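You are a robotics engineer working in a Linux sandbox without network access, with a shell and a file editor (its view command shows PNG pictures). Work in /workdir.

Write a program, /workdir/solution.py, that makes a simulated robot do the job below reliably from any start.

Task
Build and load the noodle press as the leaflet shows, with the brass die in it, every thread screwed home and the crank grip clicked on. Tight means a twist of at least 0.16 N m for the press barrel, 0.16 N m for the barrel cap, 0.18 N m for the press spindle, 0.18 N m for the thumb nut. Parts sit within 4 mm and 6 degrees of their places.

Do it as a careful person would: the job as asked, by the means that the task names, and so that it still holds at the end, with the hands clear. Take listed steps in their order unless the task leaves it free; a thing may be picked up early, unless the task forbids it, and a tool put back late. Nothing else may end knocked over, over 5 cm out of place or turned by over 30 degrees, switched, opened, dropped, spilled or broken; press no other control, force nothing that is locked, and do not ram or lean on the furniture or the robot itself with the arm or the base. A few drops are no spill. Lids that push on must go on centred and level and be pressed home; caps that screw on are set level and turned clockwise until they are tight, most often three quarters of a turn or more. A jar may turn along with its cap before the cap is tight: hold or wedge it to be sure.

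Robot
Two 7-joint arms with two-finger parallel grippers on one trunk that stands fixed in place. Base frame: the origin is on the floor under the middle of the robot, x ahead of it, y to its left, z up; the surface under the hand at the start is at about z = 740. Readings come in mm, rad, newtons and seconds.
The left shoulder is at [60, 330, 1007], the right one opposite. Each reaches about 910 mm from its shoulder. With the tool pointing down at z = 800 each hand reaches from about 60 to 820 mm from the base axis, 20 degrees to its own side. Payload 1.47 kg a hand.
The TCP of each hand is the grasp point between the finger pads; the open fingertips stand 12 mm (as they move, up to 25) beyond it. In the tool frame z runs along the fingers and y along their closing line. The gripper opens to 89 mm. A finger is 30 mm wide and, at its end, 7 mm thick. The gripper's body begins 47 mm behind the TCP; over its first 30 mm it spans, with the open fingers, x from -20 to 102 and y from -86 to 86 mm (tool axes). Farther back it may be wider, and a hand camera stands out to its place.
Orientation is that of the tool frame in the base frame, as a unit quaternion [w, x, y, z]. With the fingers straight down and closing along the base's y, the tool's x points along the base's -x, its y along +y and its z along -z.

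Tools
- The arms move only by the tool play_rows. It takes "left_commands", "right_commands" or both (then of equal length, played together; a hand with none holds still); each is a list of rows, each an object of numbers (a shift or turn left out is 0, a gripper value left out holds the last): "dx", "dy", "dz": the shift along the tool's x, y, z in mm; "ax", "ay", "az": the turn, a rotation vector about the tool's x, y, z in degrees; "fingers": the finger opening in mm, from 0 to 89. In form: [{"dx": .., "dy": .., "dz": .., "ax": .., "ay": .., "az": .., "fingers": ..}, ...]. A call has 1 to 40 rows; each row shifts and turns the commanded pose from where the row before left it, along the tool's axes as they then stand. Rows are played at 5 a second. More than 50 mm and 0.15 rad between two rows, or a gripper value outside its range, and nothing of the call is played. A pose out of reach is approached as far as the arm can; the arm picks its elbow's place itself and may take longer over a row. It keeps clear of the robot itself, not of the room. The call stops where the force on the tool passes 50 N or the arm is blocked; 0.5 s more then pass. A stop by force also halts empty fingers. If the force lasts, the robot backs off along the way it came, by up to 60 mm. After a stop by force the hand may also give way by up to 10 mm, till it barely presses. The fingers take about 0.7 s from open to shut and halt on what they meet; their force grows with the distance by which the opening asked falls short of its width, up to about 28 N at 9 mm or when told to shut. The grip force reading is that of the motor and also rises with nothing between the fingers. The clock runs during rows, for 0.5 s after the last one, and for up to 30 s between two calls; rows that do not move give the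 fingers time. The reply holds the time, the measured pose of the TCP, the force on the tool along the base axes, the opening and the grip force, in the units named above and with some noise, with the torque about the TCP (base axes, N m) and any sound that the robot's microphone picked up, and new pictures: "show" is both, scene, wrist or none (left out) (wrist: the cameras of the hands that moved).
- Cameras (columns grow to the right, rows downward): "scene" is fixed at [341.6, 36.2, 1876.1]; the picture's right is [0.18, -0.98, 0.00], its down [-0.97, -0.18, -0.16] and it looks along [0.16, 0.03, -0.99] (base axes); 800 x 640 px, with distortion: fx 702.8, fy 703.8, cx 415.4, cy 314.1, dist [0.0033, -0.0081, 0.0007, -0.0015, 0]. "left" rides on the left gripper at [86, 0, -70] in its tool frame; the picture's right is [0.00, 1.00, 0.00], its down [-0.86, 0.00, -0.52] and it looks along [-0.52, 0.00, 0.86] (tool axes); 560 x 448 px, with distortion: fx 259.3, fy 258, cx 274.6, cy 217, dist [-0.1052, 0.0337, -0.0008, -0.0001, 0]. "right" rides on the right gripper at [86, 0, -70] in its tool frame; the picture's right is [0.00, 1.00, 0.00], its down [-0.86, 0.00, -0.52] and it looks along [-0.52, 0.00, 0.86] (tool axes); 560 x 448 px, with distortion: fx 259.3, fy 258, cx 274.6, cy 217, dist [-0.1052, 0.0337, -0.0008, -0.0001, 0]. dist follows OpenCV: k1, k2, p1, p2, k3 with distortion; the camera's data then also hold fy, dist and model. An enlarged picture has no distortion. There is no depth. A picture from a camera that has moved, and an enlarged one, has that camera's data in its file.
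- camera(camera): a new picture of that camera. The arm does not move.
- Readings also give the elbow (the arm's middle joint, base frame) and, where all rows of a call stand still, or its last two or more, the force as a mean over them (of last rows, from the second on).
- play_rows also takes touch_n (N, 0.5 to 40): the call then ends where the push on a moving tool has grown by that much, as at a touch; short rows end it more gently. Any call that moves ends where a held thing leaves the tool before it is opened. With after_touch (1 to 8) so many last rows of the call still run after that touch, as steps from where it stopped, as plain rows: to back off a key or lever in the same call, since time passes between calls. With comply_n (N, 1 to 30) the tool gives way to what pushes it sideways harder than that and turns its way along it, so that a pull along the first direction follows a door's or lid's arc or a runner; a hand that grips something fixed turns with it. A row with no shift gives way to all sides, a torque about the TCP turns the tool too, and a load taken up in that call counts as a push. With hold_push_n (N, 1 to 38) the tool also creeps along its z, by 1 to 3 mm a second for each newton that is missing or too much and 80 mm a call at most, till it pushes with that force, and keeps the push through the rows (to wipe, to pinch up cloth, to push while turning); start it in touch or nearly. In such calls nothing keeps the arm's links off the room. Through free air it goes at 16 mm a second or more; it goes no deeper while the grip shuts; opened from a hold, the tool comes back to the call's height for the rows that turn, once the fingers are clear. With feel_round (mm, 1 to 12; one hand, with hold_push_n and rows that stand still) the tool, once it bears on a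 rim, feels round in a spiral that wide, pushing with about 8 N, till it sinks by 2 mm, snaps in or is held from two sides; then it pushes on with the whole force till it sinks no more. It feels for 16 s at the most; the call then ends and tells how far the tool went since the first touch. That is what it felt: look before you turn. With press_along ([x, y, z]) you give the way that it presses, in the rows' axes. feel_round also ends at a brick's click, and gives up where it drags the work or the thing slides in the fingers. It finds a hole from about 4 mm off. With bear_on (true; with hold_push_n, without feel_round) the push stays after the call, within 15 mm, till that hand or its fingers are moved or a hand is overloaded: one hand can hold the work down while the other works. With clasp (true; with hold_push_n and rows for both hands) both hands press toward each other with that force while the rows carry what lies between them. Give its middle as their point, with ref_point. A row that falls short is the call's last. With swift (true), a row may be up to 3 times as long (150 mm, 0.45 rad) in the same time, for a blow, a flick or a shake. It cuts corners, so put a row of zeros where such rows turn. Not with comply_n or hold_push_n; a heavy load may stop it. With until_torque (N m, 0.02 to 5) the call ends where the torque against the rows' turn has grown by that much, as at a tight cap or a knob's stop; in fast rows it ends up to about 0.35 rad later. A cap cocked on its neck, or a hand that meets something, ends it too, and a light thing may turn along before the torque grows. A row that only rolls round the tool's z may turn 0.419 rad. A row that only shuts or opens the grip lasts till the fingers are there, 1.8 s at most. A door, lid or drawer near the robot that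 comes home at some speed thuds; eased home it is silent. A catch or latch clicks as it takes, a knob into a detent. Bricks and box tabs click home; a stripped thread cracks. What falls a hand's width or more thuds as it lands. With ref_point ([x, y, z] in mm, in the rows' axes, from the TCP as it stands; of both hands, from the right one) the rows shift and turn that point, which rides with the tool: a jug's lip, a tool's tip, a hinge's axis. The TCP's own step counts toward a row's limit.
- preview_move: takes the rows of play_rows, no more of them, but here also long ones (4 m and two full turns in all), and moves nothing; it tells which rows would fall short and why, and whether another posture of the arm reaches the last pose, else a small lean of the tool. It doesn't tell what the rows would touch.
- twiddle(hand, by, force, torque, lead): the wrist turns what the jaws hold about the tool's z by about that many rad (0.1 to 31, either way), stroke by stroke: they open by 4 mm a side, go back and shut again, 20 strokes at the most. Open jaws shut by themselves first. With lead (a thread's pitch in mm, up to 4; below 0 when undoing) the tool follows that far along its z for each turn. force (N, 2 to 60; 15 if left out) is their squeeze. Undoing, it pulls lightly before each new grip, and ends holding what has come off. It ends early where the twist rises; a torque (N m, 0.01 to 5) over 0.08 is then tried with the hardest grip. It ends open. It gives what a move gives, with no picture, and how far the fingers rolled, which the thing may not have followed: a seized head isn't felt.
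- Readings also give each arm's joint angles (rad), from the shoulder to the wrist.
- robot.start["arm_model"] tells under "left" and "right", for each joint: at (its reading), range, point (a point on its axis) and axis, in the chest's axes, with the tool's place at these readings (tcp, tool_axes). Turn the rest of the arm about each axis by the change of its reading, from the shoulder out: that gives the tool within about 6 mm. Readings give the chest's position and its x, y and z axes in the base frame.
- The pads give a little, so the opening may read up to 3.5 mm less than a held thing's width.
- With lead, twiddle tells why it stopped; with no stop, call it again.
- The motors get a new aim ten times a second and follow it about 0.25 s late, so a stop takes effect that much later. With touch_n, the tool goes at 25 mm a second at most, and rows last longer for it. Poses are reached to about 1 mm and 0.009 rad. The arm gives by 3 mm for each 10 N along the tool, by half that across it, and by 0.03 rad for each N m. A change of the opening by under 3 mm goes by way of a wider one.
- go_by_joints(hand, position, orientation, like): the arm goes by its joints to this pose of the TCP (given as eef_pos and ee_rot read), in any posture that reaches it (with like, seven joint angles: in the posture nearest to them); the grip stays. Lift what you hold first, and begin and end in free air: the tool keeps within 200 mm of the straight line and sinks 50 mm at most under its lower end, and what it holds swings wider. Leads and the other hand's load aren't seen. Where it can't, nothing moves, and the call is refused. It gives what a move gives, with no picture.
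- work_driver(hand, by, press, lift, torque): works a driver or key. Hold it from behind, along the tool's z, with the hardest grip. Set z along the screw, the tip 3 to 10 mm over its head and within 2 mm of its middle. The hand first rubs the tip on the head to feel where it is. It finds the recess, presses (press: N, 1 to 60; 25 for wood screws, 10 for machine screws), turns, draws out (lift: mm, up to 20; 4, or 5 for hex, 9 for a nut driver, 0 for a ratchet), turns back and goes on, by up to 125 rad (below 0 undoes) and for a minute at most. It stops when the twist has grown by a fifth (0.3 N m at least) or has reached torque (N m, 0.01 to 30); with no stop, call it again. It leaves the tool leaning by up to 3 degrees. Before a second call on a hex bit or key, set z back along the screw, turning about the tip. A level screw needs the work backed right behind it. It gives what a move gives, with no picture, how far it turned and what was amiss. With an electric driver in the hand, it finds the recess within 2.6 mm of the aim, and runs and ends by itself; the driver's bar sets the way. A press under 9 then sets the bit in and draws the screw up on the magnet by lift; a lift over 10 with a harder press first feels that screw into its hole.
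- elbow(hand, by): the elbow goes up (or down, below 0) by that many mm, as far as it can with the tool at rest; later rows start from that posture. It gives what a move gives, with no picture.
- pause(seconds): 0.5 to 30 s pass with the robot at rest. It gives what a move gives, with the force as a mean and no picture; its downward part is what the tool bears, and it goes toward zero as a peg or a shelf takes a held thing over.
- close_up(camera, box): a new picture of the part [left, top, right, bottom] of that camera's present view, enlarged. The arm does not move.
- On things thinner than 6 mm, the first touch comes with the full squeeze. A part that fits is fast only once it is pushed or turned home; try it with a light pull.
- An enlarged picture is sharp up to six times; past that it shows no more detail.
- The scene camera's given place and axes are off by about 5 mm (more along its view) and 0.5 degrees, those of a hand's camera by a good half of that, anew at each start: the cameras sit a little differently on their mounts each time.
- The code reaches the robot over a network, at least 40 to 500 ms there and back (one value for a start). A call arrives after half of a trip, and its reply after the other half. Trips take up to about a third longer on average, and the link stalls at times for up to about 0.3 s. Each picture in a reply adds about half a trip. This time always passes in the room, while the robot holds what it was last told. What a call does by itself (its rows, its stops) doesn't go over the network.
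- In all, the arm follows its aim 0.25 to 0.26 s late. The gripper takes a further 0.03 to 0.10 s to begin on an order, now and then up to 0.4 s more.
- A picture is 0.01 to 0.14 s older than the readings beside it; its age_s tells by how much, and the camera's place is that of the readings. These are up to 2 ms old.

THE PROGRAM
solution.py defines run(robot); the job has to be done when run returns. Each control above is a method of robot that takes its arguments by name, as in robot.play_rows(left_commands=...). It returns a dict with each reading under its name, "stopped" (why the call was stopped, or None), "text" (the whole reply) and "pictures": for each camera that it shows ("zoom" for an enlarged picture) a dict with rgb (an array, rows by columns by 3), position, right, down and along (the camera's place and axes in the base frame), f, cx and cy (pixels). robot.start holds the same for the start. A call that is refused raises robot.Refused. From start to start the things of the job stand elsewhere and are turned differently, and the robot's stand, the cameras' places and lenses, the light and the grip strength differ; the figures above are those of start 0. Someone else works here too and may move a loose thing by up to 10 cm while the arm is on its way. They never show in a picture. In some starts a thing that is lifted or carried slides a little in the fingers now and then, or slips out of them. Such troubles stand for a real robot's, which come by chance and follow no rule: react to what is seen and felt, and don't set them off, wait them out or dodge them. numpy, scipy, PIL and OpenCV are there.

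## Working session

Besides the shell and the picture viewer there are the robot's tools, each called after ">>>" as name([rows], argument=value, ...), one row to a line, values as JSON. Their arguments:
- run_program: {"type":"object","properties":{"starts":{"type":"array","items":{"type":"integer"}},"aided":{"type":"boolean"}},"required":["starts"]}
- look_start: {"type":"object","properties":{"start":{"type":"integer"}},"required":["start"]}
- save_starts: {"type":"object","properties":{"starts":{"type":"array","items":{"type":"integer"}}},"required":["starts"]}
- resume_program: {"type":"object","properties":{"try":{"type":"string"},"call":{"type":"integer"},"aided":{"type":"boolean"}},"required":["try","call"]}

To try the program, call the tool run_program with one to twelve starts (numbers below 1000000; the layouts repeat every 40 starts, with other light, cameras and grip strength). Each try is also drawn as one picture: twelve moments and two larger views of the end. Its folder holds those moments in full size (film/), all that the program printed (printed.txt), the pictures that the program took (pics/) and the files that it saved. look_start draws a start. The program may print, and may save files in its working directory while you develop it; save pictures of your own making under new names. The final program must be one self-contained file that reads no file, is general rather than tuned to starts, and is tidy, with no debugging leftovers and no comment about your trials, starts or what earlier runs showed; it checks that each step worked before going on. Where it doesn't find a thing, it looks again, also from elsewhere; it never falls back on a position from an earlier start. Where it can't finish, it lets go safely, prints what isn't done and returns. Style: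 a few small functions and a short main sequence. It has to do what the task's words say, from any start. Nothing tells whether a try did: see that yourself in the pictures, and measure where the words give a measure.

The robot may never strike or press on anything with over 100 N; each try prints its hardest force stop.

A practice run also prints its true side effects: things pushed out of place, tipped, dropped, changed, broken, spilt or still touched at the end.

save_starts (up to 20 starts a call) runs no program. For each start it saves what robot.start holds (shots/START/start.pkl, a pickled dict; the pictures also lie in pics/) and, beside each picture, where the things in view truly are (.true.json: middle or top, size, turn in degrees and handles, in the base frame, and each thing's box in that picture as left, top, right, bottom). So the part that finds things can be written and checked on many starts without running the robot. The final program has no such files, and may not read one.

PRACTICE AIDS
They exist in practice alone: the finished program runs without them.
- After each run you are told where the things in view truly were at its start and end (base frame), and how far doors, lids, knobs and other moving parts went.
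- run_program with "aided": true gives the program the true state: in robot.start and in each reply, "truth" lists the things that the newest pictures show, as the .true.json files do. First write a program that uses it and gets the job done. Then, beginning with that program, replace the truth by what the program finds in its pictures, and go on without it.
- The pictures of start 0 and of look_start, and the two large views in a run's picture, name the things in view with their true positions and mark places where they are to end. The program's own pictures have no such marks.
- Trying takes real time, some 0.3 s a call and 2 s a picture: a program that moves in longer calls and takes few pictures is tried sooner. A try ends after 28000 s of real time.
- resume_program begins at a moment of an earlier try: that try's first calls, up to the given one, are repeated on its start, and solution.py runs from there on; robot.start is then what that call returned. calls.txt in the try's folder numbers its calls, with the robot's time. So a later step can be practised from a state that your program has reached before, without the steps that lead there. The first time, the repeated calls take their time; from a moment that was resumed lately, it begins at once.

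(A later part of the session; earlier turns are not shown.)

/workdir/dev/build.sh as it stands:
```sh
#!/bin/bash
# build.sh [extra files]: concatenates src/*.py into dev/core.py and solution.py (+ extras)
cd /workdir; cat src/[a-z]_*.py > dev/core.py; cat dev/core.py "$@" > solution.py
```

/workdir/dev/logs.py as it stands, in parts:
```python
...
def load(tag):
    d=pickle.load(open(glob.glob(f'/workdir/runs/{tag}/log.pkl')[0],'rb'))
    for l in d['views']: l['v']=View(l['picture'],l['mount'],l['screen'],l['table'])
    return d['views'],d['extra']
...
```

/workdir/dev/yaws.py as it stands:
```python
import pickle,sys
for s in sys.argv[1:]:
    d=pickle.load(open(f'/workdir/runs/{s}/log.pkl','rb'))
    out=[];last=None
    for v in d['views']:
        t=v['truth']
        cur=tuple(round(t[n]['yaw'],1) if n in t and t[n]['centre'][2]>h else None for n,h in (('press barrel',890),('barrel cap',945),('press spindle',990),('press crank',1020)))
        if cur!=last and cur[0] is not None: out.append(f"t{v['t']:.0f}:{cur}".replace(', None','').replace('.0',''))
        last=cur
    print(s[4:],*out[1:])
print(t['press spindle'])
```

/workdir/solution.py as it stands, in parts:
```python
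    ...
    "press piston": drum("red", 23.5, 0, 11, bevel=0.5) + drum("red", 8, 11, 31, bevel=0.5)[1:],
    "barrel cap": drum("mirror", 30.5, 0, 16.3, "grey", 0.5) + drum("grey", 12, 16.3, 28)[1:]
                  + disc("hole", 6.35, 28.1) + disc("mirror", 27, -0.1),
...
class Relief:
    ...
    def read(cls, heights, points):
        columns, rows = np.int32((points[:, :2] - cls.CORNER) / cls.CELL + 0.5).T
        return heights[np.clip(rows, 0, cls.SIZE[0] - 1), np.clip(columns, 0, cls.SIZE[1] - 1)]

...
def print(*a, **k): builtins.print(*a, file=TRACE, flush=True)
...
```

```bash
cd /workdir; grep -H "^!!\|UNTWIST" runs/048*/trace.txt | cut -c10-; for s in 23 28 68 22; do echo == $s; sed -n '/^screw.*spindle/,$p' runs/048_start$s/trace.txt | cut -c1-190 | sed 's/the twist at the wrist rose to the torque asked for/TORQUE/; s/; the commanded.*//' | grep -v JOINTS; done | cut -c1-170
```

```text
start21/trace.txt:UNTWIST right [  65.   56.  -81.   83. -125.  -86.  141.] [ 487. -136.  940.   24.    0.    0.]
start21/trace.txt:!! the right arm was stopped: out of reach
start21/trace.txt:UNTWIST right [  33.   38.  -21.   49. -167.  -95.  173.] [ 498. -132. 1062.   24.    0.    0.]
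start21/trace.txt:!! the right arm was stopped: out of reach
start21/trace.txt:UNTWIST right [  30.   38.  -14.   47. -171.  -95.  175.] [ 498. -131. 1065.   24.    0.    0.]
start23/trace.txt:!! the slotted die is not where it was
start28/trace.txt:!! the press crank slipped out of the fingers
start29/trace.txt:!! the fingers missed the fine die
start61/trace.txt:!! the right arm was stopped: out of reach
start61/trace.txt:UNTWIST right [  80.   53. -126.  121. -140.  -95.  175.] [ 327. -313. 1050.  -51.    0.   -0.]
start61/trace.txt:!! the right arm was stopped: out of reach
start61/trace.txt:UNTWIST right [  55.   32.  -85.   81. -148.  -95.  175.] [ 447. -306. 1102.  -21.    0.    0.]
start66/trace.txt:!! the press crank is not where it was
start68/trace.txt:!! the catch bowl is not where it was
== 23
screw t769 r988 #425 press spindle
   [427 t831] twiddle by=30.0 [515.1, 50.1, 1038.0] F [0.7, 0.5, -0.6] 38.4 fingers rolled: 18.5 | strokes: 7
   [428 t868] twiddle by=15.774333882308142 [515.3, 50.9, 1037.2] F [-0.4, -0.3, -0.3] 39.4 fingers rolled: 4.747 | strokes: 4 | stopped: TORQUE
snug t869 r1110 #429 left [ 515.   51. 1037. -114.   -0.    0.]
 see#56 t883 is_home press spindle q0.68 mid[ 514.8   49.5 1001.2] yaw-0 change[-0.3 -0.1] T[515, 50, 1001] yaw-112 tilt0 z[948, 1055]
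take t883 r1133 #437 press crank
 see#58 t903 take press crank q0.52 mid[ 718.6 -236.   759.5] yaw-48 change[-0.5  0.2  0.4] T[719, -237, 759] yaw-48 tilt0 z[740, 779]
  took right [ 696. -211.  823.  132.    0.    0.] 22.5 J [ 0.2  0.8 -0.1  1.4  0.   1.  -2.1]
 see#59 t925 check_load press crank q0.50 mid[ 515.7   17.1 1106. ] yaw-90 change[3.5] T[515, 16, 1106] yaw-91 tilt0 z[1086, 1125]
insert t925 r1184 #465 right [ 515.   50. 1113.   90.   -0.    0.]
  inserted True [ 515.2   50.7 1027.9] aim [ 515.4   50.5 1028. ] J [ 0.7  0.4 -0.1  1.2  0.   1.5 -0.9]
 see#60 t944 is_home press crank q0.49 mid[ 515.3   17.6 1047.5] yaw-90 change[ 0.1  1.1 -0.3] T[514, 14, 1044] yaw-90 tilt9 z[1017, 1070]
take t944 r1209 #476 thumb nut
 see#62 t954 take thumb nut q0.56 mid[ 605.  -124.9  747.6] yaw0 change[-0.7 -0.6] T[604, -125, 747] yaw-14 tilt0 z[740, 755]
  took right [ 605. -125.  799.  -30.    0.    0.] 27.7 J [ 0.6  0.6 -0.3  1.8  0.2  0.8  0.8]
 see#63 t978 check_load thumb nut q0.58 mid[ 515.6   50.7 1088.4] yaw45 change[3.7] T[515, 50, 1088] yaw67 tilt0 z[1080, 1096]
insert t978 r1252 #502 right [ 516.   51. 1109.   45.    0.    0.]
  inserted True [ 515.7   50.6 1048. ] aim [ 515.4   50.5 1048. ] J [ 0.8  0.4 -0.1  1.1  0.1  1.6 -0.1]
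screw t984 r1264 #506 thumb nut
   [508 t1047] twiddle by=30.0 [515.3, 50.6, 1071.7] F [-0.3, 0.7, -0.6] 42.2 fingers rolled: 18.675 | strokes: 7
   [509 t1106] twiddle by=17.53738596594935 [515.3, 50.5, 1069.1] F [0.6, 0.0, -0.2] 42.2 fingers rolled: 15.533 | strokes: 6
   [510 t1127] twiddle by=2.0043859659493517 [515.1, 50.0, 1068.7] F [-0.1, 0.3, -0.1] 42.7 fingers rolled: 2.007 | strokes: 2
true_crank t1131 r1509 #513
   [535 t1177] twiddle by=30.0 [514.8, 50.2, 1069.0] F [-0.1, -0.1, 0.4] 42.0 fingers rolled: 2.199 | strokes: 3 | stopped: TORQUE
snug t1178 r1571 #536 right [ 515.   50. 1069.  -28.   -0.   -0.]
   [538 t1184] play_ro [514.7, 50.3, 1069.0] F [-0.5, 0.0, 0.2] 28.0 stopped in row 13 (right hand): the torque grew by the amount asked
 see#64 t1192 is_home thumb nut q0.41 mid[ 515.2   50.4 1047.5] yaw-0 change[-0.1 -0.1] T[515, 50, 1048] yaw31 tilt0 z[1040, 1055]
 see#65 t1192 find_crank press crank q0.45 mid[ 507.1   17.5 1047.5] yaw-103 change[ -0.5   0.1 -13.2] T[507, 17, 1047] yaw-103 tilt0 z[1028, 1067]
take t1192 r1598 #546 crank grip
 see#67 t1204 take crank grip q0.44 mid[702.6  28.5 791. ] yaw115 change[-0.6  0.1] T[702, 29, 791] yaw-66 tilt0 z[770, 812]
  took right [702.  26. 899.  85.  15.   0.] 22.9 J [ 0.4  1.   0.1  0.7  0.1  1.3 -1.1]
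 see#68 t1224 find_crank press crank q0.43 mid[ 507.1   17.3 1047.5] yaw-103 change[-0.1 -0.2  0. ] T[507, 17, 1047] yaw-103 tilt0 z[1028, 1067]
 see#69 t1224 check_load crank grip q0.47 mid[ 499.   -17.3 1104.1] yaw45 change[2.3] T[499, -17, 1105] yaw-106 tilt1 z[1084, 1126]
insert t1224 r1634 #570 right [ 497.  -19. 1132.   45.   15.    0.]
   [577 t1238] play_ro touch_n=4 [497.1, -19.9, 1087.9] F [1.0, 1.5, 0.2] 22.9 heard: snap | stopped in row 32 (right hand): TOUCH
  inserted True [ 499.   -17.9 1040.2] aim [ 498.8  -17.8 1040. ] J [ 0.5 -0.   0.1  1.8  0.1  1.1 -0.2]
click t1238 r1658 #578 right [ 497.  -20. 1088.   45.   15.    0.]
 see#70 t1247 is_home crank grip q0.58 mid[ 500.   -18.1 1061. ] yaw0 change[ 1.2 -0.3] T[500, -18, 1061] yaw-105 tilt0 z[1040, 1082]
The press is built and loaded.
END ran t1254 r1683 events 1 BAD crank[-8  0  0]t0 grip[-15   1   0]t0 (2) crank yaw -102.0
== 28
screw t899 r1233 #474 press spindle
   [476 t961] twiddle by=30.0 [564.8, -150.2, 1037.4] F [0.1, -0.6, 0.3] 38.6 fingers rolled: 18.326 | strokes: 7
   [477 t994] twiddle by=15.948333882308141 [564.6, -150.0, 1036.7] F [0.3, 0.2, 0.2] 38.4 fingers rolled: 3.194 | strokes: 4 | stopped: TORQUE
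snug t996 r1360 #478 right [ 565. -150. 1037.   15.   -0.    0.]
 see#58 t1008 is_home press spindle q0.70 mid[ 565.4 -151.2 1001.2] yaw-0 change[ 0.1 -0.4] T[565, -150, 1001] yaw-116 tilt0 z[948, 1055]
take t1008 r1377 #486 press crank
 see#60 t1017 take press crank q0.64 mid[376.1  -0.2 759.5] yaw74 change[ 0.2  0.  -1.5] T[375, 1, 759] yaw74 tilt0 z[740, 779]
  took right [366. -33. 823.  74.   0.   0.] 22.6 J [ 0.4  0.1  0.4  2.4 -0.1  0.7 -0.5]
 see#61 t1038 check_load press crank q0.36 mid[ 564.9 -185.2 1103.5] yaw-90 change[2.3] T[565, -187, 1102] yaw-89 tilt3 z[1080, 1124]
insert t1038 r1417 #507 right [ 565. -151. 1113.  -90.    0.   -0.]
   [511 t1048] play_ro touch_n=4 [565.1, -149.9, 1063.2] F [0.2, 1.2, 0.0] 22.2 stopped in row 26 (right hand): TOUCH
   [513 t1067] play_ro hold_push_n=8 feel_round=4 [564.4, -149.5, 1055.1] F [-1.4, 4.2, 8.0] 22.2 the right tool went since the first touch: [-1.0, 0.0, -1.3]
  inserted True [ 564.9 -149.7 1027.3] aim [ 565.3 -150.9 1028. ] J [ 0.1  0.2  0.3  1.6 -0.1  1.4  2. ]
 see#62 t1078 is_home press crank q0.48 mid[ 564.4 -184.4 1047.5] yaw-91 change[-0.1  0.5 -1.2] T[564, -186, 1044] yaw-91 tilt9 z[1018, 1070]
take t1078 r1500 #521 thumb nut
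 see#64 t1090 take thumb nut q0.60 mid[ 542.2 -509.7  747.6] yaw0 change[-0.4  0.7] T[542, -509, 747] yaw-83 tilt0 z[740, 755]
  took right [ 542. -510.  799.  -15.    0.    0.] 27.4 J [-0.3  0.4 -0.   2.1  0.   0.7 -0.1]
 see#65 t1106 check_load thumb nut q0.51 mid[ 565.3 -151.5 1088.5] yaw15 change[2.9] T[565, -151, 1088] yaw-53 tilt1 z[1080, 1096]
insert t1106 r1536 #542 right [ 565. -151. 1109.   15.   -0.    0.]
   [550 t1117] play_ro touch_n=4 [565.2, -150.0, 1076.3] F [0.4, 0.7, -0.1] 27.4 stopped in row 11 (right hand): TOUCH
  inserted True [ 565.2 -149.9 1047.8] aim [ 565.3 -150.9 1048. ] J [ 0.1  0.2  0.3  1.5 -0.1  1.5  0.1]
screw t1119 r1557 #552 thumb nut
   [554 t1181] twiddle by=30.0 [564.5, -150.2, 1071.9] F [-0.6, 0.0, 0.7] 41.7 fingers rolled: 18.326 | strokes: 7
   [555 t1241] twiddle by=17.88638596594935 [564.8, -150.3, 1068.6] F [-0.3, -0.5, 0.1] 41.7 fingers rolled: 15.708 | strokes: 6
   [556 t1263] twiddle by=2.178385965949351 [564.8, -149.1, 1068.5] F [0.6, -0.6, -0.1] 41.7 fingers rolled: 2.182 | strokes: 3
true_crank t1267 r1820 #559
   [588 t1322] twiddle by=30.0 [565.1, -150.1, 1069.1] F [-0.4, 0.9, -0.9] 42.0 fingers rolled: 2.129 | strokes: 3 | stopped: TORQUE
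snug t1323 r1883 #589 right [ 565. -150. 1069.  -55.    0.    0.]
   [591 t1326] play_ro [565.1, -150.1, 1069.1] F [-0.8, 0.2, 1.5] 28.3 stopped in row 3 (right hand): the torque grew by the amount asked
 see#66 t1334 is_home thumb nut q0.38 mid[ 565.5 -151.7 1047.5] yaw-0 change[ 0.2 -0.8] T[565, -150, 1048] yaw-78 tilt0 z[1040, 1055]
 see#67 t1334 find_crank press crank q0.43 mid[ 567.6 -185.5 1047.5] yaw-86 change[-0.2 -0.7  4.3] T[567, -184, 1047] yaw-86 tilt0 z[1028, 1067]
take t1334 r1905 #599 crank grip
 see#69 t1346 take crank grip q0.49 mid[ 703.2 -333.3  791. ] yaw105 change[-0.9 -0. ] T[703, -332, 791] yaw-74 tilt0 z[770, 812]
  took right [ 703. -333.  856.   -0.    0.    0.] 22.8 J [ 0.1  0.7 -0.1  1.4  0.1  1.1 -0.1]
 see#70 t1367 find_crank press crank q0.50 mid[ 567.5 -185.  1047.5] yaw-86 change[-0.1  0.5  0. ] T[567, -184, 1047] yaw-86 tilt0 z[1028, 1067]
 see#71 t1367 check_load crank grip q0.38 mid[ 570.5 -221.5 1104. ] yaw15 change[2.5] T[570, -221, 1104] yaw-61 tilt1 z[1083, 1126]
insert t1367 r1944 #625 right [ 570. -221. 1129.   15.    0.    0.]
   [633 t1383] play_ro touch_n=4 [570.0, -220.2, 1085.6] F [0.5, 2.0, 0.6] 22.8 heard: snap | stopped in row 33 (right hand): TOUCH
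  inserted True [ 570.2 -220.1 1040.3] aim [ 570.2 -220.9 1040. ] J [ 0.2  0.1 -0.   1.5  0.   1.5 -0.1]
click t1384 r1974 #634 right [ 570. -220. 1086.   15.    0.    0.]
   [635 t1386] play_ro touch_n=10 [569.9, -219.9, 1085.5] F [0.5, 0.9, 1.2] 22.8 stopped in row 10 (right hand): TOUCH
 see#72 t1394 is_home crank grip q0.52 mid[ 570.6 -220.8 1061. ] yaw0 change[0.4 0.1] T[570, -220, 1061] yaw-61 tilt0 z[1040, 1082]
The press is built and loaded.
END ran t1400 r2000 events 1 BAD grip[5 1 0]t0 (1) crank yaw -86.0
== 68
screw t906 r1210 #494 press spindle
   [496 t968] twiddle by=30.0 [565.3, -149.3, 1037.0] F [-0.6, 0.7, -0.5] 38.6 fingers rolled: 18.326 | strokes: 7
   [497 t1001] twiddle by=15.948333882308141 [565.1, -150.4, 1036.7] F [-0.6, 0.3, 0.4] 38.6 fingers rolled: 3.211 | strokes: 4 | stopped: TORQUE
snug t1002 r1340 #498 right [ 565. -150. 1037.   16.   -0.    0.]
   [500 t1004] play_ro [565.2, -150.3, 1036.7] F [0.3, -0.3, 0.2] 25.6 stopped in row 3 (right hand): the torque grew by the amount asked
 see#58 t1012 is_home press spindle q0.69 mid[ 565.6 -150.2 1001.2] yaw-0 change[ 0.5 -0.2] T[565, -150, 1001] yaw-115 tilt0 z[948, 1055]
take t1012 r1353 #507 press crank
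 see#60 t1022 take press crank q0.58 mid[374.6  -0.8 759.5] yaw45 change[-0.2 -1.   0.5] T[374, -1, 759] yaw45 tilt0 z[740, 779]
  took right [351. -25. 823.  45.   0.   0.] 21.9 J [ 0.4  0.1  0.4  2.4 -0.1  0.6  0.1]
 see#61 t1041 check_load press crank q0.50 mid[ 565.4 -183.8 1106.4] yaw-90 change[3.4] T[566, -184, 1106] yaw-90 tilt0 z[1086, 1126]
insert t1041 r1389 #527 right [ 565. -150. 1113.  -90.    0.    0.]
   [530 t1051] play_ro touch_n=4 [564.9, -150.5, 1055.5] F [-0.2, 0.3, -0.4] 21.9 stopped in row 33 (right hand): TOUCH
  inserted True [ 565.  -150.4 1027.9] aim [ 565.1 -150.  1028. ] J [ 0.1  0.2  0.3  1.5 -0.1  1.4  2. ]
 see#62 t1061 is_home press crank q0.45 mid[ 565.  -182.8 1047.5] yaw-90 change[ 0.1  1.2 -0.1] T[564, -186, 1044] yaw-90 tilt9 z[1018, 1070]
take t1061 r1417 #537 thumb nut
 see#64 t1072 take thumb nut q0.63 mid[ 542.3 -509.   747.6] yaw0 change[ 0.5 -0.2] T[542, -509, 747] yaw-83 tilt0 z[740, 755]
  took right [ 542. -509.  799.  -15.    0.    0.] 27.6 J [-0.4  0.4  0.   2.1 -0.   0.7 -0.1]
 see#65 t1093 check_load thumb nut q0.59 mid[ 564.9 -150.  1089.6] yaw15 change[2.9] T[564, -150, 1089] yaw-53 tilt0 z[1082, 1097]
insert t1093 r1457 #561 right [ 565. -150. 1109.   15.    0.    0.]
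   [569 t1104] play_ro touch_n=4 [565.2, -149.9, 1076.0] F [0.9, -1.9, -0.4] 27.6 stopped in row 11 (right hand): TOUCH
  inserted True [ 565.5 -150.  1047.8] aim [ 565.1 -150.  1048. ] J [ 0.   0.2  0.4  1.5 -0.1  1.5  0.1]
screw t1106 r1478 #571 thumb nut
   [573 t1170] twiddle by=30.0 [565.0, -150.1, 1073.6] F [0.4, -0.2, -0.3] 41.9 fingers rolled: 18.326 | strokes: 7
   [574 t1230] twiddle by=17.88638596594935 [564.9, -150.3, 1072.9] F [-0.7, -0.9, 0.1] 41.9 fingers rolled: 15.708 | strokes: 6
   [575 t1252] twiddle by=2.178385965949351 [565.2, -150.5, 1072.9] F [0.0, 0.3, -1.0] 41.9 fingers rolled: 2.182 | strokes: 3
true_crank t1256 r1732 #578
   [604 t1309] twiddle by=30.0 [564.7, -150.1, 1068.5] F [0.3, 0.0, 0.8] 41.9 fingers rolled: 2.112 | strokes: 3 | stopped: TORQUE
snug t1310 r1802 #605 right [ 565. -150. 1068.  -55.    0.    0.]
   [607 t1312] play_ro [564.9, -149.8, 1068.3] F [-0.2, -0.2, 0.3] 27.8 stopped in row 3 (right hand): the torque grew by the amount asked
 see#66 t1321 is_home thumb nut q0.39 mid[ 565.7 -150.4 1047.5] yaw-0 change[ 0.6 -0.4] T[565, -150, 1048] yaw-78 tilt0 z[1040, 1055]
 see#67 t1321 find_crank press crank q0.43 mid[ 568.6 -184.2 1047.5] yaw-84 change[ 0.  -0.3  6. ] T[568, -184, 1047] yaw-84 tilt0 z[1028, 1067]
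take t1321 r1823 #615 crank grip
 see#69 t1333 take crank grip q0.45 mid[ 703.1 -332.3  791. ] yaw105 change[0.2 0.4] T[703, -332, 791] yaw-74 tilt0 z[770, 812]
  took right [ 703. -332.  856.   -0.    0.    0.] 22.8 J [ 0.1  0.7 -0.2  1.4  0.1  1.1 -0.1]
 see#70 t1357 find_crank press crank q0.48 mid[ 568.6 -184.2 1047.5] yaw-84 change[-0.  -0.   0.1] T[568, -184, 1047] yaw-84 tilt0 z[1028, 1067]
 see#71 t1357 check_load crank grip q0.40 mid[ 572.  -220.4 1103.4] yaw15 change[2.5] T[572, -220, 1104] yaw-60 tilt0 z[1083, 1125]
insert t1357 r1867 #642 right [ 573. -220. 1130.   15.    0.    0.]
   [646 t1369] play_ro touch_n=4 [572.6, -219.6, 1086.1] F [0.2, 0.1, 2.6] 22.8 heard: snap
  inserted True [ 572.5 -219.7 1040.5] aim [ 572.4 -220.  1040. ] J [ 0.3  0.2 -0.1  1.5  0.   1.5 -0.1]
click t1369 r1886 #646 right [ 573. -220. 1084.   15.    0.    0.]
   [647 t1371] play_ro touch_n=10 [572.7, -219.6, 1086.1] F [-0.2, 0.5, 1.8] 22.8 stopped in row 9 (right hand): TOUCH
 see#72 t1378 is_home crank grip q0.50 mid[ 571.9 -220.3 1061. ] yaw0 change[-0.5 -0.3] T[572, -220, 1061] yaw-60 tilt0 z[1040, 1082]
The press is built and loaded.
END ran t1384 r1907 events 1 BAD grip[7 0 0]t0 (1) crank yaw -84.0
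== 22
screw t771 r1031 #434 press spindle
   [436 t833] twiddle by=30.0 [514.6, -150.5, 1034.3] F [0.8, -0.1, 0.1] 38.4 fingers rolled: 18.151 | strokes: 7
   [437 t856] twiddle by=16.123333882308142 [514.6, -149.9, 1033.5] F [0.5, -1.3, -0.4] 38.4 fingers rolled: 1.501 | strokes: 3 | stopped: TORQUE
snug t858 r1133 #438 right [ 515. -150. 1034.    6.   -0.   -0.]
   [440 t862] play_ro [514.5, -149.9, 1033.6] F [0.1, 0.3, 0.3] 25.4 stopped in row 8 (right hand): the torque grew by the amount asked
 see#49 t870 is_home press spindle q0.69 mid[ 514.9 -150.5 1001.2] yaw-0 change[ 0.5 -0.4] T[515, -150, 1001] yaw-162 tilt0 z[948, 1055]
take t870 r1153 #447 press crank
 see#51 t881 take press crank q0.50 mid[ 741.  -391.2  759.5] yaw71 change[0.2 0.  1. ] T[742, -391, 759] yaw71 tilt0 z[740, 779]
  took right [ 730. -423.  823. -109.    0.    0.] 21.9 J [-0.   0.9 -0.2  1.1  0.1  1.1  1.7]
 see#52 t909 check_load press crank q0.57 mid[ 514.9 -183.5 1105.7] yaw-90 change[3.7] T[515, -185, 1105] yaw-91 tilt0 z[1085, 1125]
insert t909 r1208 #474 right [ 514. -151. 1113.   90.   -0.    0.]
   [478 t918] play_ro touch_n=4 [514.1, -150.7, 1065.5] F [0.7, 1.4, 0.1] 21.9 stopped in row 24 (right hand): TOUCH
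   [480 t927] play_ro hold_push_n=8 feel_round=4 [514.4, -149.7, 1055.6] F [1.5, 0.4, 0.8] 21.9 the right tool went since the first touch: [0.0, 0.4, -0.4] | stopped in r
  inserted True [ 514.4 -149.1 1027.4] aim [ 514.4 -150.1 1028. ] J [ 0.1  0.   0.2  1.7 -0.   1.4 -1.2]
 see#53 t937 is_home press crank q0.40 mid[ 514.6 -186.5 1047.5] yaw-91 change[ 0.7 -2.4 -0.9] T[515, -186, 1043] yaw-90 tilt11 z[1015, 1071]
take t937 r1261 #488 thumb nut
 see#55 t948 take thumb nut q0.50 mid[ 472.1 -588.4  747.6] yaw0 change[-0.6 -0.4] T[473, -588, 747] yaw-86 tilt0 z[740, 755]
  took right [ 472. -588.  799.  -30.    0.    0.] 29.2 J [-0.3  0.3 -0.2  2.2  0.1  0.7 -0.1]
 see#56 t970 check_load thumb nut q0.49 mid[ 515.1 -149.8 1087.3] yaw15 change[3.3] T[515, -150, 1087] yaw-42 tilt1 z[1079, 1095]
insert t970 r1303 #513 right [ 514. -150. 1109.   15.   -0.    0.]
   [521 t980] play_ro touch_n=4 [514.6, -150.2, 1076.6] F [0.0, -0.5, 1.1] 29.2 stopped in row 11 (right hand): TOUCH
  inserted True [ 514.7 -150.1 1047.9] aim [ 514.4 -150.1 1048. ] J [ 0.2  0.   0.2  1.7 -0.   1.4  0.1]
screw t982 r1323 #523 thumb nut
   [525 t1045] twiddle by=30.0 [515.0, -150.1, 1072.9] F [-0.2, 0.2, -0.2] 44.0 fingers rolled: 18.151 | strokes: 7
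   [526 t1105] twiddle by=18.061385965949352 [515.0, -150.5, 1070.6] F [0.2, -0.5, 0.0] 42.2 fingers rolled: 15.708 | strokes: 6
   [527 t1128] twiddle by=2.353385965949352 [514.6, -149.7, 1069.7] F [-0.1, 0.5, -0.3] 42.2 fingers rolled: 2.356 | strokes: 3
true_crank t1132 r1572 #530
   [565 t1192] twiddle by=30.0 [514.4, -149.7, 1068.7] F [0.2, 0.2, 0.2] 42.0 fingers rolled: 2.025 | strokes: 3 | stopped: TORQUE
snug t1193 r1646 #566 right [ 514. -150. 1069.  -42.    0.   -0.]
   [568 t1197] play_ro [514.4, -149.5, 1068.5] F [-0.6, 0.0, 0.3] 28.1 stopped in row 6 (right hand): the torque grew by the amount asked
 see#57 t1205 is_home thumb nut q0.38 mid[ 514.9 -150.5 1047.5] yaw-0 change[ 0.5 -0.4] T[515, -150, 1048] yaw-68 tilt0 z[1040, 1055]
 see#58 t1205 find_crank press crank q0.43 mid[ 512.9 -184.1 1047.5] yaw-94 change[ 0.7 -0.1 -3.6] T[513, -184, 1047] yaw-94 tilt0 z[1028, 1067]
true_crank t1205 r1668 #576
take t1230 r1694 #592 crank grip
 see#60 t1241 take crank grip q0.55 mid[ 634.1 -243.5  791. ] yaw70 change[-1.1  0.1] T[634, -243, 791] yaw-111 tilt0 z[770, 812]
  took right [ 636. -244.  879.  -20.  -15.    0.] 23.0 J [ 0.2  0.7 -0.1  1.3  0.2  1.4  0.4]
 see#61 t1264 find_crank press crank q0.51 mid[ 513.3 -184.4 1047.5] yaw-92 change[-0.  -0.3 -1.8] T[514, -184, 1047] yaw-92 tilt0 z[1028, 1067]
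 see#62 t1264 check_load crank grip q0.32 mid[ 514.9 -220.8 1105. ] yaw15 change[3.2] T[515, -221, 1105] yaw-76 tilt0 z[1084, 1126]
insert t1264 r1738 #619 right [ 517. -219. 1132.   15.  -15.    0.]
   [627 t1279] play_ro touch_n=4 [515.4, -219.0, 1088.6] F [0.7, 0.9, -0.8] 23.0 heard: snap | stopped in row 32 (right hand): TOUCH
  inserted True [ 513.1 -219.6 1040.1] aim [ 512.1 -220.3 1040. ] J [ 0.2  0.2 -0.   1.4 -0.   1.8 -0. ]
click t1280 r1762 #628 right [ 516. -219. 1089.   15.  -15.   -0.]
   [629 t1282] play_ro touch_n=10 [516.4, -219.2, 1088.5] F [-0.7, 1.0, 0.0] 23.0 stopped in row 8 (right hand): TOUCH
 see#63 t1289 is_home crank grip q0.55 mid[ 513.7 -220.  1061. ] yaw0 change[1.7 0.3] T[514, -220, 1061] yaw-75 tilt0 z[1040, 1082]
The press is built and loaded.
END ran t1296 r1789 events 0 GOOD crank yaw -91.0
```

```bash
cd /workdir/dev; python yaws.py 048_start23 048_start28 048_start68 048_start22 048_start20 | cut -c1-900
```

```text
start23 t499:(-28) t645:(-28, -157) t756:(-28, -157, -76) t883:(-28, -157, -112) t925:(-28, -157, -112, -91) t944:(-28, -157, -112, -90) t1192:(-28, -157, -124, -103) t1247:(-28, -157, -124, -102)
start28 t660:(-134) t790:(-134, 131) t863:(-134, 130) t891:(-134, 130, -60) t1008:(-134, 130, -116) t1038:(-134, 130, -116, -89) t1078:(-134, 130, -116, -91) t1334:(-134, 130, -110, -86)
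start68 t635:(-131) t784:(-131, 130) t864:(-133, 128) t897:(-133, 128, -59) t1012:(-133, 128, -115) t1041:(-133, 128, -115, -90) t1321:(-133, 129, -108, -84)
start22 t501:(158) t636:(158, -107) t709:(158, -103) t744:(158, -103, -106) t870:(158, -103, -162) t909:(158, -103, -162, -91) t937:(158, -103, -162, -90) t1205:(159, -103, -164, -94) t1237:(159, -103, -163, -92) t1289:(159, -103, -162, -91)
start20 t501:(94) t636:(94, 107) t730:(94, 108) t758:(94, 108, -90) t902:(94, 107, -138) t938:(94, 107, -138, -90) t966:(94, 107, -138, -91) t1223:(94, 107, -140, -92) t1249:(94, 107, -138, -91) t1302:(94, 107, -138, -90)
{'name': 'press spindle', 'centre': [615.0, -100.0, 1001.0], 'size': [26.0, 26.0, 107.0], 'yaw': -138.0, 'tilt': 0, 'foot_top_z': [948.0, 1055.0]}
```

```bash
cd /workdir/dev; ls ../runs/*/log.pkl | wc -l; cat > yaws2.py <<'E'
import pickle,sys,glob
for f in sorted(glob.glob('/workdir/runs/*/log.pkl')):
    try: d=pickle.load(open(f,'rb'))
    except Exception: continue
    out=[];last=None
    for v in d['views']:
        t=v['truth']
        cur=tuple(round(t[n]['yaw']) if n in t and t[n]['centre'][2]>h else None for n,h in (('barrel cap',945),('press spindle',990),('press crank',1020)))
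        if None not in cur and t['press crank']['centre'][2]<1050 and cur!=last: out.append(f"t{v['t']:.0f}:{cur[1]},{cur[2]} d{(cur[2]-cur[1])%360}"); last=cur
    src=open(f.replace('log.pkl','solution.py')).read()
    if len(out)>0: print(f.split('/')[-2],'true' if 'true_crank' in src else '-',*out,sep=' | ')
E
python yaws2.py; grep -l "def true_crank" ../runs/*/solution.py | head -2; grep -h "^END" ../runs/0[23]*/trace.txt | grep -o "crank yaw -[0-9]*" | tr '\n' ' ' | sed 's/crank yaw//g'
```

```text
51
../runs/029_start42/solution.py
../runs/029_start43/solution.py
  File "/workdir/dev/yaws2.py", line 6, in <module>
    for v in d['views']:
             ~^^^^^^^^^
TypeError: list indices must be integers or slices, not str
```

```bash
cd /workdir/dev; sed -i "s/    out=\[\];last=None/    if not isinstance(d,dict) or 'views' not in d: continue\n    out=[];last=None/" yaws2.py; python yaws2.py 2>&1 | cut -c1-200; for f in ../runs/02[2-8]*/trace.txt; do echo $f $(grep "^END" $f | grep -o "crank yaw.*") $(grep "see#" $f | grep "press crank" | grep -o "T\[[0-9]*, -*[0-9]*, 10[45][0-9]\] yaw-*[0-9]*" | grep -o "yaw.*"); done 2>/dev/null | grep yaw-
```

```text
031_start41 | true | t608:-89,-90 d359
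031_start43 | true | t635:-89,-92 d357
031_start57 | true | t622:-74,-90 d344
048_start20 | true | t966:-138,-91 d47 | t1223:-140,-92 d48 | t1249:-138,-91 d47 | t1302:-138,-90 d48
048_start21 | true | t1106:-93,-89 d4 | t1382:-97,-93 d4 | t1421:-95,-92 d3 | t1476:-94,-90 d4
048_start22 | true | t937:-162,-90 d72 | t1205:-164,-94 d70 | t1237:-163,-92 d71 | t1289:-162,-91 d71
048_start23 | true | t944:-112,-90 d22 | t1192:-124,-103 d21 | t1247:-124,-102 d22
048_start28 | true | t1078:-116,-91 d25 | t1334:-110,-86 d24
048_start29 | true | t969:-137,-90 d47 | t1221:-139,-94 d45 | t1257:-138,-92 d46 | t1313:-137,-91 d46
048_start60 | true | t934:-123,-89 d34 | t1202:-124,-95 d29 | t1236:-121,-92 d29 | t1282:-121,-91 d30
048_start61 | true | t1009:-93,-90 d3 | t1260:-94,-91 d3 | t1315:-93,-91 d2
048_start66 | true | t1058:-122,-89 d33 | t1318:-124,-93 d31 | t1348:-123,-92 d31 | t1393:-123,-91 d32
048_start68 | true | t1061:-115,-90 d25 | t1321:-108,-84 d24
../runs/027_start1/trace.txt crank yaw -95.0 yaw-90 yaw-95 yaw-95
../runs/027_start46/trace.txt crank yaw -89.0 yaw-90 yaw-89 yaw-89
../runs/028_start3/trace.txt crank yaw -88.0 yaw-88
../runs/028_start4/trace.txt crank yaw -92.0 yaw-92
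../runs/028_start41/trace.txt yaw-90
../runs/028_start46/trace.txt yaw-89
../runs/028_start5/trace.txt crank yaw -91.0 yaw-91
../runs/028_start50/trace.txt crank yaw -89.0 yaw-89
../runs/028_start52/trace.txt crank yaw -100.0 yaw-90
../runs/028_start81/trace.txt yaw-89 yaw-88
```

```bash
cd /workdir; wc -l src/*.py; cat dev/build.sh; cat src/a_head.py src/d_arm.py
```

```text
  108 src/a_head.py
   81 src/b_shapes.py
  277 src/c_vision.py
  238 src/d_arm.py
  112 src/e_plan.py
  250 src/f_bench.py
  164 src/g_grasp.py
  446 src/h_work.py
 1676 total
#!/bin/bash
# build.sh [extra files]: concatenates src/*.py into dev/core.py and solution.py (+ extras)
cd /workdir; cat src/[a-z]_*.py > dev/core.py; cat dev/core.py "$@" > solution.py
"""Builds and loads the noodle press. Lengths are in mm, angles in degrees, forces in N."""
import copy
import functools
import heapq
import itertools
import re
from dataclasses import dataclass

import cv2
import numpy as np
from scipy.ndimage import gaussian_filter1d, map_coordinates, zoom
from scipy.optimize import least_squares
from scipy.spatial.transform import Rotation

TABLE, BOARD = 740.0, 760.0
UP = np.array([0.0, 0.0, 1.0])
NOTHING = np.empty((0, 3))


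class Trouble(Exception):
    """A step did not work as it should."""


# ---------------------------------------------------------------- geometry

def frame(place=(0, 0, 0), yaw=0.0, pitch=0.0, roll=0.0):
    """The 4 x 4 pose with this place and these turns about z, y and x."""
    pose = np.eye(4)
    pose[:3, :3] = Rotation.from_euler("ZYX", [yaw, pitch, roll], degrees=True).as_matrix()
    pose[:3, 3] = place
    return pose


def twist(motion):
    """The pose for a small motion: three shifts, then a rotation vector."""
    pose = frame(motion[:3])
    pose[:3, :3] = Rotation.from_rotvec(motion[3:], degrees=True).as_matrix()
    return pose


def turned(pose, point, **angles):
    """The pose turned about the base's axes through a point of its own."""
    place = apply(pose, point)
    return frame(place, **angles) @ frame(-place) @ pose


def apply(pose, points):
    return np.asarray(points, float) @ pose[:3, :3].T + pose[:3, 3]


def heading(vector):
    return np.degrees(np.arctan2(vector[1], vector[0]))


def slant(pose):
    """By how much a pose is tipped from upright."""
    return np.degrees(np.arccos(np.clip(pose[2, 2], -1, 1)))


def wrap(angle):
    return (angle + 180) % 360 - 180


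def length(vectors):
    return np.linalg.norm(vectors, axis=-1)


# A shape is a list of convex pieces, each a colour and its corner points.

def ring(radius, z, x=0.0, y=0.0):
    turn = np.linspace(0, 2 * np.pi, 48, endpoint=False)
    return np.c_[x + radius * np.cos(turn), y + radius * np.sin(turn), np.full(48, z)]


def disc(colour, radius, z, x=0.0, y=0.0):
    return [(colour, ring(radius, z, x, y))]


def drum(colour, radius, low, high, top=None, bevel=0.0, x=0.0):
    side = np.vstack([ring(radius - bevel, low, x), ring(radius, low + bevel, x),
                      ring(radius, high - bevel, x), ring(radius - bevel, high, x)])
    return (disc(colour, radius - bevel, low, x) + [(colour, side)]
            + disc(top or colour, radius - bevel, high, x))


def block(colour, xs, ys, zs):
    return [(colour, np.array(list(itertools.product(xs, ys, zs)), float))]


def moved(shape, pose):
    return [(colour, apply(pose, points)) for colour, points in shape]


def points_of(shape):
    return np.vstack([points for _, points in shape])


def middle(shape):
    points = points_of(shape)
    return (points.min(0) + points.max(0)) / 2


def resting(shape, pose, spot):
    """The pose shifted so that the shape has its middle over a spot and its lowest point at the spot's height."""
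    lowest = apply(pose, points_of(shape))[:, 2].min()
    return frame(np.subtract(spot, (*apply(pose, middle(shape))[:2], lowest))) @ pose


# ---------------------------------------------------------------- the arms
# A stance is the vector (x, y, z, yaw, tilt, lean) of a tool. With all angles 0 its fingers point
# down and its camera lies toward +x; tilt turns it about the closing line and lifts the camera.

def tools(stances):
    """The tool poses of one or many stances."""
    flat = np.reshape(stances, (-1, 6))
    poses = np.tile(np.eye(4), (len(flat), 1, 1))
    poses[:, :3, :3] = Rotation.from_euler("ZYX", flat[:, 3:] * (1, -1, 1) + (0, 0, 180), degrees=True).as_matrix()
    poses[:, :3, 3] = flat[:, :3]
    return poses.reshape(*np.shape(stances)[:-1], 4, 4)


def stance_of(tool):
    yaw, pitch, roll = Rotation.from_matrix(tool[:3, :3]).as_euler("ZYX", degrees=True)
    return np.append(tool[:3, 3], (yaw, -pitch, wrap(roll - 180)))


def holding(point, place, angles):
    """The stance with these angles that brings a point of the tool to a place."""
    return np.append(place - apply(tools((0, 0, 0, *angles)), point), angles)


def raised(stance, height):
    return stance + (0, 0, height, 0, 0, 0)


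def between(start, goal, step, turn=7.0):
    """Evenly spaced stances from just after `start` up to `goal`."""
    way = goal - start
    count = int(max(length(way[:3]) / step, length(way[3:]) / turn)) + 1
    return np.linspace(start, goal, count + 1)[1:]


def row(start, goal, share=1.0):
    """The row that leads from one tool pose to another, or that share of it."""
    step = np.linalg.inv(start) @ goal
    amounts = np.append(step[:3, 3], Rotation.from_matrix(step[:3, :3]).as_rotvec(degrees=True))
    return dict(zip(("dx", "dy", "dz", "ax", "ay", "az"), (share * amounts).tolist()))


def fingertip(opening):
    """How far the fingertips stand beyond the TCP."""
    return np.sqrt(55 ** 2 - (opening / 2 - 9) ** 2) - 29.7


def hand_shape(opening):
    """Blocks that enclose the hand, in the tool's frame."""
    tip, inner = fingertip(opening), opening / 2
    shape = (block("hand", (-29, 29), (-54, 54), (-44, -75)) + block("hand", (-40, 40), (-54, 54), (-75, -150))
             + block("hand", (-64, -35), (-22, 22), (-77, -125)) + block("hand", (40, 114), (-22, 22), (-64, -140))
             + block("hand", (-48, 48), (-48, 48), (-150, -290)))
    for side in (-1, 1):
        shape += block("hand", (-15, 15), (side * inner, side * (inner + 7)), (tip, tip - 14))
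        shape += block("hand", (-15, 15), (side * inner, side * (inner + 13)), (tip - 14, tip - 40))
        links = [(inner, tip - 40), (0, -50), (inner + 16, tip - 38), (min(inner + 60, 95), tip - 78)]
        shape += [("hand", np.array([(x, side * y, z) for x in (-18, 18) for y, z in links]))]
    return shape


@functools.cache
def hand_points(opening):
    """Points that cover the hand's surface."""
    found = []
    for _, corners in hand_shape(opening):
        box = corners.reshape(2, 2, 2, 3)
        counts = [int(length(np.diff(box, axis=i)).max() / gap) + 2 for i, gap in enumerate((11, 11, 22))]
        grid = zoom(box, (*np.divide(counts, 2), 1), order=1)
        skin = np.ones(counts, bool)
        skin[1:-1, 1:-1, 1:-1] = False
        found.append(grid[skin])
    return np.vstack(found)


class Arm:
    def __init__(self, robot, side):
        start = robot.start
        self.robot, self.side, self.sign = robot, side, 1 if side == "left" else -1
        self.shoulder = np.add(start["chest position"], start["arm_model"][side]["point"][0])
        self.parking = np.array([180, 470 * self.sign, 1150, 120 * self.sign, 0, 0], float)
        self.mount = np.eye(4)      # the correction of its camera's pose
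        self.stand = None           # the stand's pose as this arm measures it
        self.load = None            # its hold on a part
        self.heard = []             # the sounds during its moves
        self.stalls = 0             # how often it has fallen short in its present posture
        self.note(start, anew=True)
        self.whole = View(start["pictures"][side])
        self.camera = np.linalg.inv(self.tool) @ self.whole.given

    def note(self, reply, anew=False):
        """Takes in the readings; `anew` if the commanded pose has become the measured one."""
        self.opening, self.elbow = reply[self.side + "_opening"], reply[self.side + "_elbow"]
        self.joints, self.squeeze = np.degrees(reply[self.side + "_joint angles"]), reply[self.side + "_grasp_force"]
        self.tool = frame(reply[self.side + "_eef_pos"])
        self.tool[:3, :3] = Rotation.from_quat(np.roll(reply[self.side + "_ee_rot"], -1)).as_matrix()
        if anew:
            self.stance = stance_of(self.tool)
            wrist = self.bearing(self.stance) + self.sign * self.joints[6]
            self.stance[3] = wrist + wrap(self.stance[3] - wrist)

    def bearing(self, places):
        return heading((places[..., :3] - self.shoulder).T)

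    def unwound(self, stance):
        """The same stance with its yaw in the wrist's range."""
        bearing = self.bearing(stance)
        return np.array([*stance[:3], bearing + wrap(stance[3] - bearing), *stance[4:]])

    def wrists(self, stances):
        """The two centres of the wrist: on the tool's axis, and at the end of the forearm."""
        poses = tools(stances)
        along = poses[:, :3, 2]
        outer = poses[:, :3, 3] - 247 * along
        across = np.cross(along, np.cross(outer - self.shoulder, along))
        return outer, outer - 76 * across / length(across)[:, None]

    def strain(self, stances):
        """How near these stances come to the arm's limits, or to the other arm; over 1 is out of reach."""
        poses, (outer, inner) = tools(stances), self.wrists(stances)
        span = length(inner - self.shoulder)
        roll = np.arccos(np.clip(((outer - inner) * poses[:, :3, 0]).sum(1) / 76, -1, 1))
        wound = np.maximum(np.degrees(roll), abs(stances[:, 3] - self.bearing(stances)))
        column = np.maximum(stances[:, :3] - self.shoulder, (-np.inf, -np.inf, 0))
        bend = length(np.cross(outer - self.shoulder, poses[:, :3, 2])) / length(outer - self.shoulder)
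        apart = length((np.vstack([stances[:, :3], outer]) - self.shoulder * (1, -1, 1))[:, :2])
        return max(span.max() / 641, 230 / span.min(), 210 / length(column).min(), 250 / apart.min(),
                   wound.max() / 150, 0.4 / bend.min())

    def body(self, stances, opening, load=NOTHING):
        """Points on the hand, its load and the forearm's underside, at all these stances."""
        poses = tools(stances)
        hand = np.vstack([hand_points(round(opening)), load]) @ poses[:, :3, :3].mT + poses[:, None, :3, 3]
        outer, inner = self.wrists(stances)
        span = length(inner - self.shoulder)[:, None]
        ahead = (inner - self.shoulder) / span
        aside = np.cross(UP, ahead) / length(ahead[:, :2])[:, None]
        foot = (span ** 2 + 297 ** 2 - 351 ** 2) / (2 * span)
        elbow = self.shoulder + foot * ahead + np.sqrt(np.maximum(297 ** 2 - foot ** 2, 0)) * np.cross(ahead, aside)
        spine = np.vstack([np.linspace(elbow, inner, 16), np.linspace(inner, outer, 4)]) - 60 * UP
        forearm = spine + np.linspace(-80, 80, 9)[:, None, None, None] * aside
        return np.vstack([hand.reshape(-1, 3), forearm.reshape(-1, 3)])

    def play(self, rows, **options):
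        """Plays rows; tells whether a touch that was asked for ended them."""
        reply = self.robot.play_rows(**{self.side + "_commands": rows}, **options)
        self.note(reply)
        self.heard += re.findall("heard: (.*)", reply["text"])
        short = "out of reach" in reply["text"]
        why = "out of reach" if short else reply["stopped"]
        self.stalls += short
        if why or "hold_push_n" in options:
            self.note(self.robot.play_rows(**{self.side + "_commands": [{}]}), anew=True)
        if self.load and self.opening < self.load.width - 5:
            hold, self.load = self.load, None
            for _ in range(3):      # the robot halts the next calls too, until the fingers are open
                self.note(self.robot.play_rows(**{self.side + "_commands": [{"fingers": hold.width + 5}]}), anew=True)
            raise Trouble(f"the {hold.name} slipped out of the fingers")
        if why and (not options or short or "left the tool" in why):
            raise Trouble(f"the {self.side} arm was stopped: {why}")
        return bool(why)

    def move(self, *goals, step=40.0, **options):
        """Goes through the stances in straight legs; tells whether a touch ended it."""
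        path = [self.stance]
        for goal in goals:
            path += [*between(path[-1], goal, step), goal]
        poses = tools(np.array(path))
        rows = [row(a, b) for a, b in zip(poses, poses[1:])]
        for start in range(0, len(rows), 40):
            if self.play(rows[start:start + 40], **options):
                return True
        self.stance = path[-1]
        return False

    def is_parked(self):
        return length(self.stance - self.parking) < 10

    def poised(self, toward, distance=240):
        """The stance high over the table that lies this far from the shoulder toward a place."""
        bearing = self.bearing(toward)
        return np.array([*apply(frame(self.shoulder, bearing), (distance, 0, 143)), bearing, 0, 0])

    def unfold(self, stance):
        """Goes to a poised stance by the joints, into the posture with the elbow up."""
        turn = np.roll(Rotation.from_matrix(tools(stance)[:3, :3]).as_quat(), 1)
        posture = [float(-self.sign * np.radians(stance[3])), -0.7, 0, 2.1, 0, 1.6, 0]
        self.note(self.robot.go_by_joints(hand=self.side, position=stance[:3].tolist(), orientation=turn.tolist(),
                                          like=posture), anew=True)
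        self.stalls = 0

    def lift_elbow(self):
        """Brings the elbow back up if it has swivelled aside, which in time would wind the arm up."""
        if 26 < abs(self.joints[2]) < 80 and abs(self.joints[1]) > 14:
            self.note(self.robot.elbow(hand=self.side, by=150))

    def unwind(self):
        """Rolls the hand back from the end of the wrist's range."""
        excess = self.stance[3] - self.bearing(self.stance)
        self.move(self.stance - (0, 0, 0, excess - np.clip(excess, -130, 130), 0, 0))

    def rise(self, height):
        """Goes straight up to a height, as far as the arm reaches."""
        way = between(self.stance, raised(self.stance, max(height - self.stance[2], 0)), 20)
        self.move([self.stance, *(stance for stance in way if self.strain(stance[None]) < 1)][-1], step=15)

    def settle(self, goal, point=(0, 0, 0), tolerance=0.4, step=10.0):
        """Goes to a stance nearby and corrects until this point of the tool is in its place."""
        self.move(goal, step=step)
        for _ in range(6):
            miss = apply(tools(goal), point) - apply(self.tool, point)
            if length(miss * (1, 1, 0.5)) < tolerance:
                break
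            self.play([row(self.tool, tools(goal), 0.7), {}])

    def fingers(self, opening):
        self.play([{"fingers": float(min(opening, 89))}])

    def view(self, around=None, screen=()):
        """A new picture of the hand's camera: whole, or enlarged about some points."""
        if around is None:
            picture = self.robot.camera(camera=self.side)["pictures"][self.side]
        else:
            self.whole.pose = self.tool @ self.camera @ self.mount
            spots, limit = self.whole.pixels(around), np.array(self.whole.picture["rgb"].shape[1::-1])
            size = limit * np.clip((np.ptp(spots, axis=0) / limit).max() + 0.1, 0.2, 1)
            corner = np.clip((spots.min(0) + spots.max(0) - size) / 2, 0, limit - size)
            box = [int(value) for value in (*corner, *(corner + size))]
            picture = self.robot.close_up(camera=self.side, box=box)["pictures"]["zoom"]
        shape = hand_shape(self.opening)
        return View(picture, self.mount, [*moved(shape[:1] + shape[5:], self.tool), *screen], self.whole.table)

    def shape(self):
        """Pieces that enclose the whole arm."""
        joints = [self.shoulder, self.elbow, apply(self.tool, (0, 0, -250))]
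        rings = [ring(90, z, x, y) for x, y, z in joints]
        return moved(hand_shape(self.opening), self.tool) + [("arm", np.vstack(rings[i:i + 2])) for i in (0, 1)]
```

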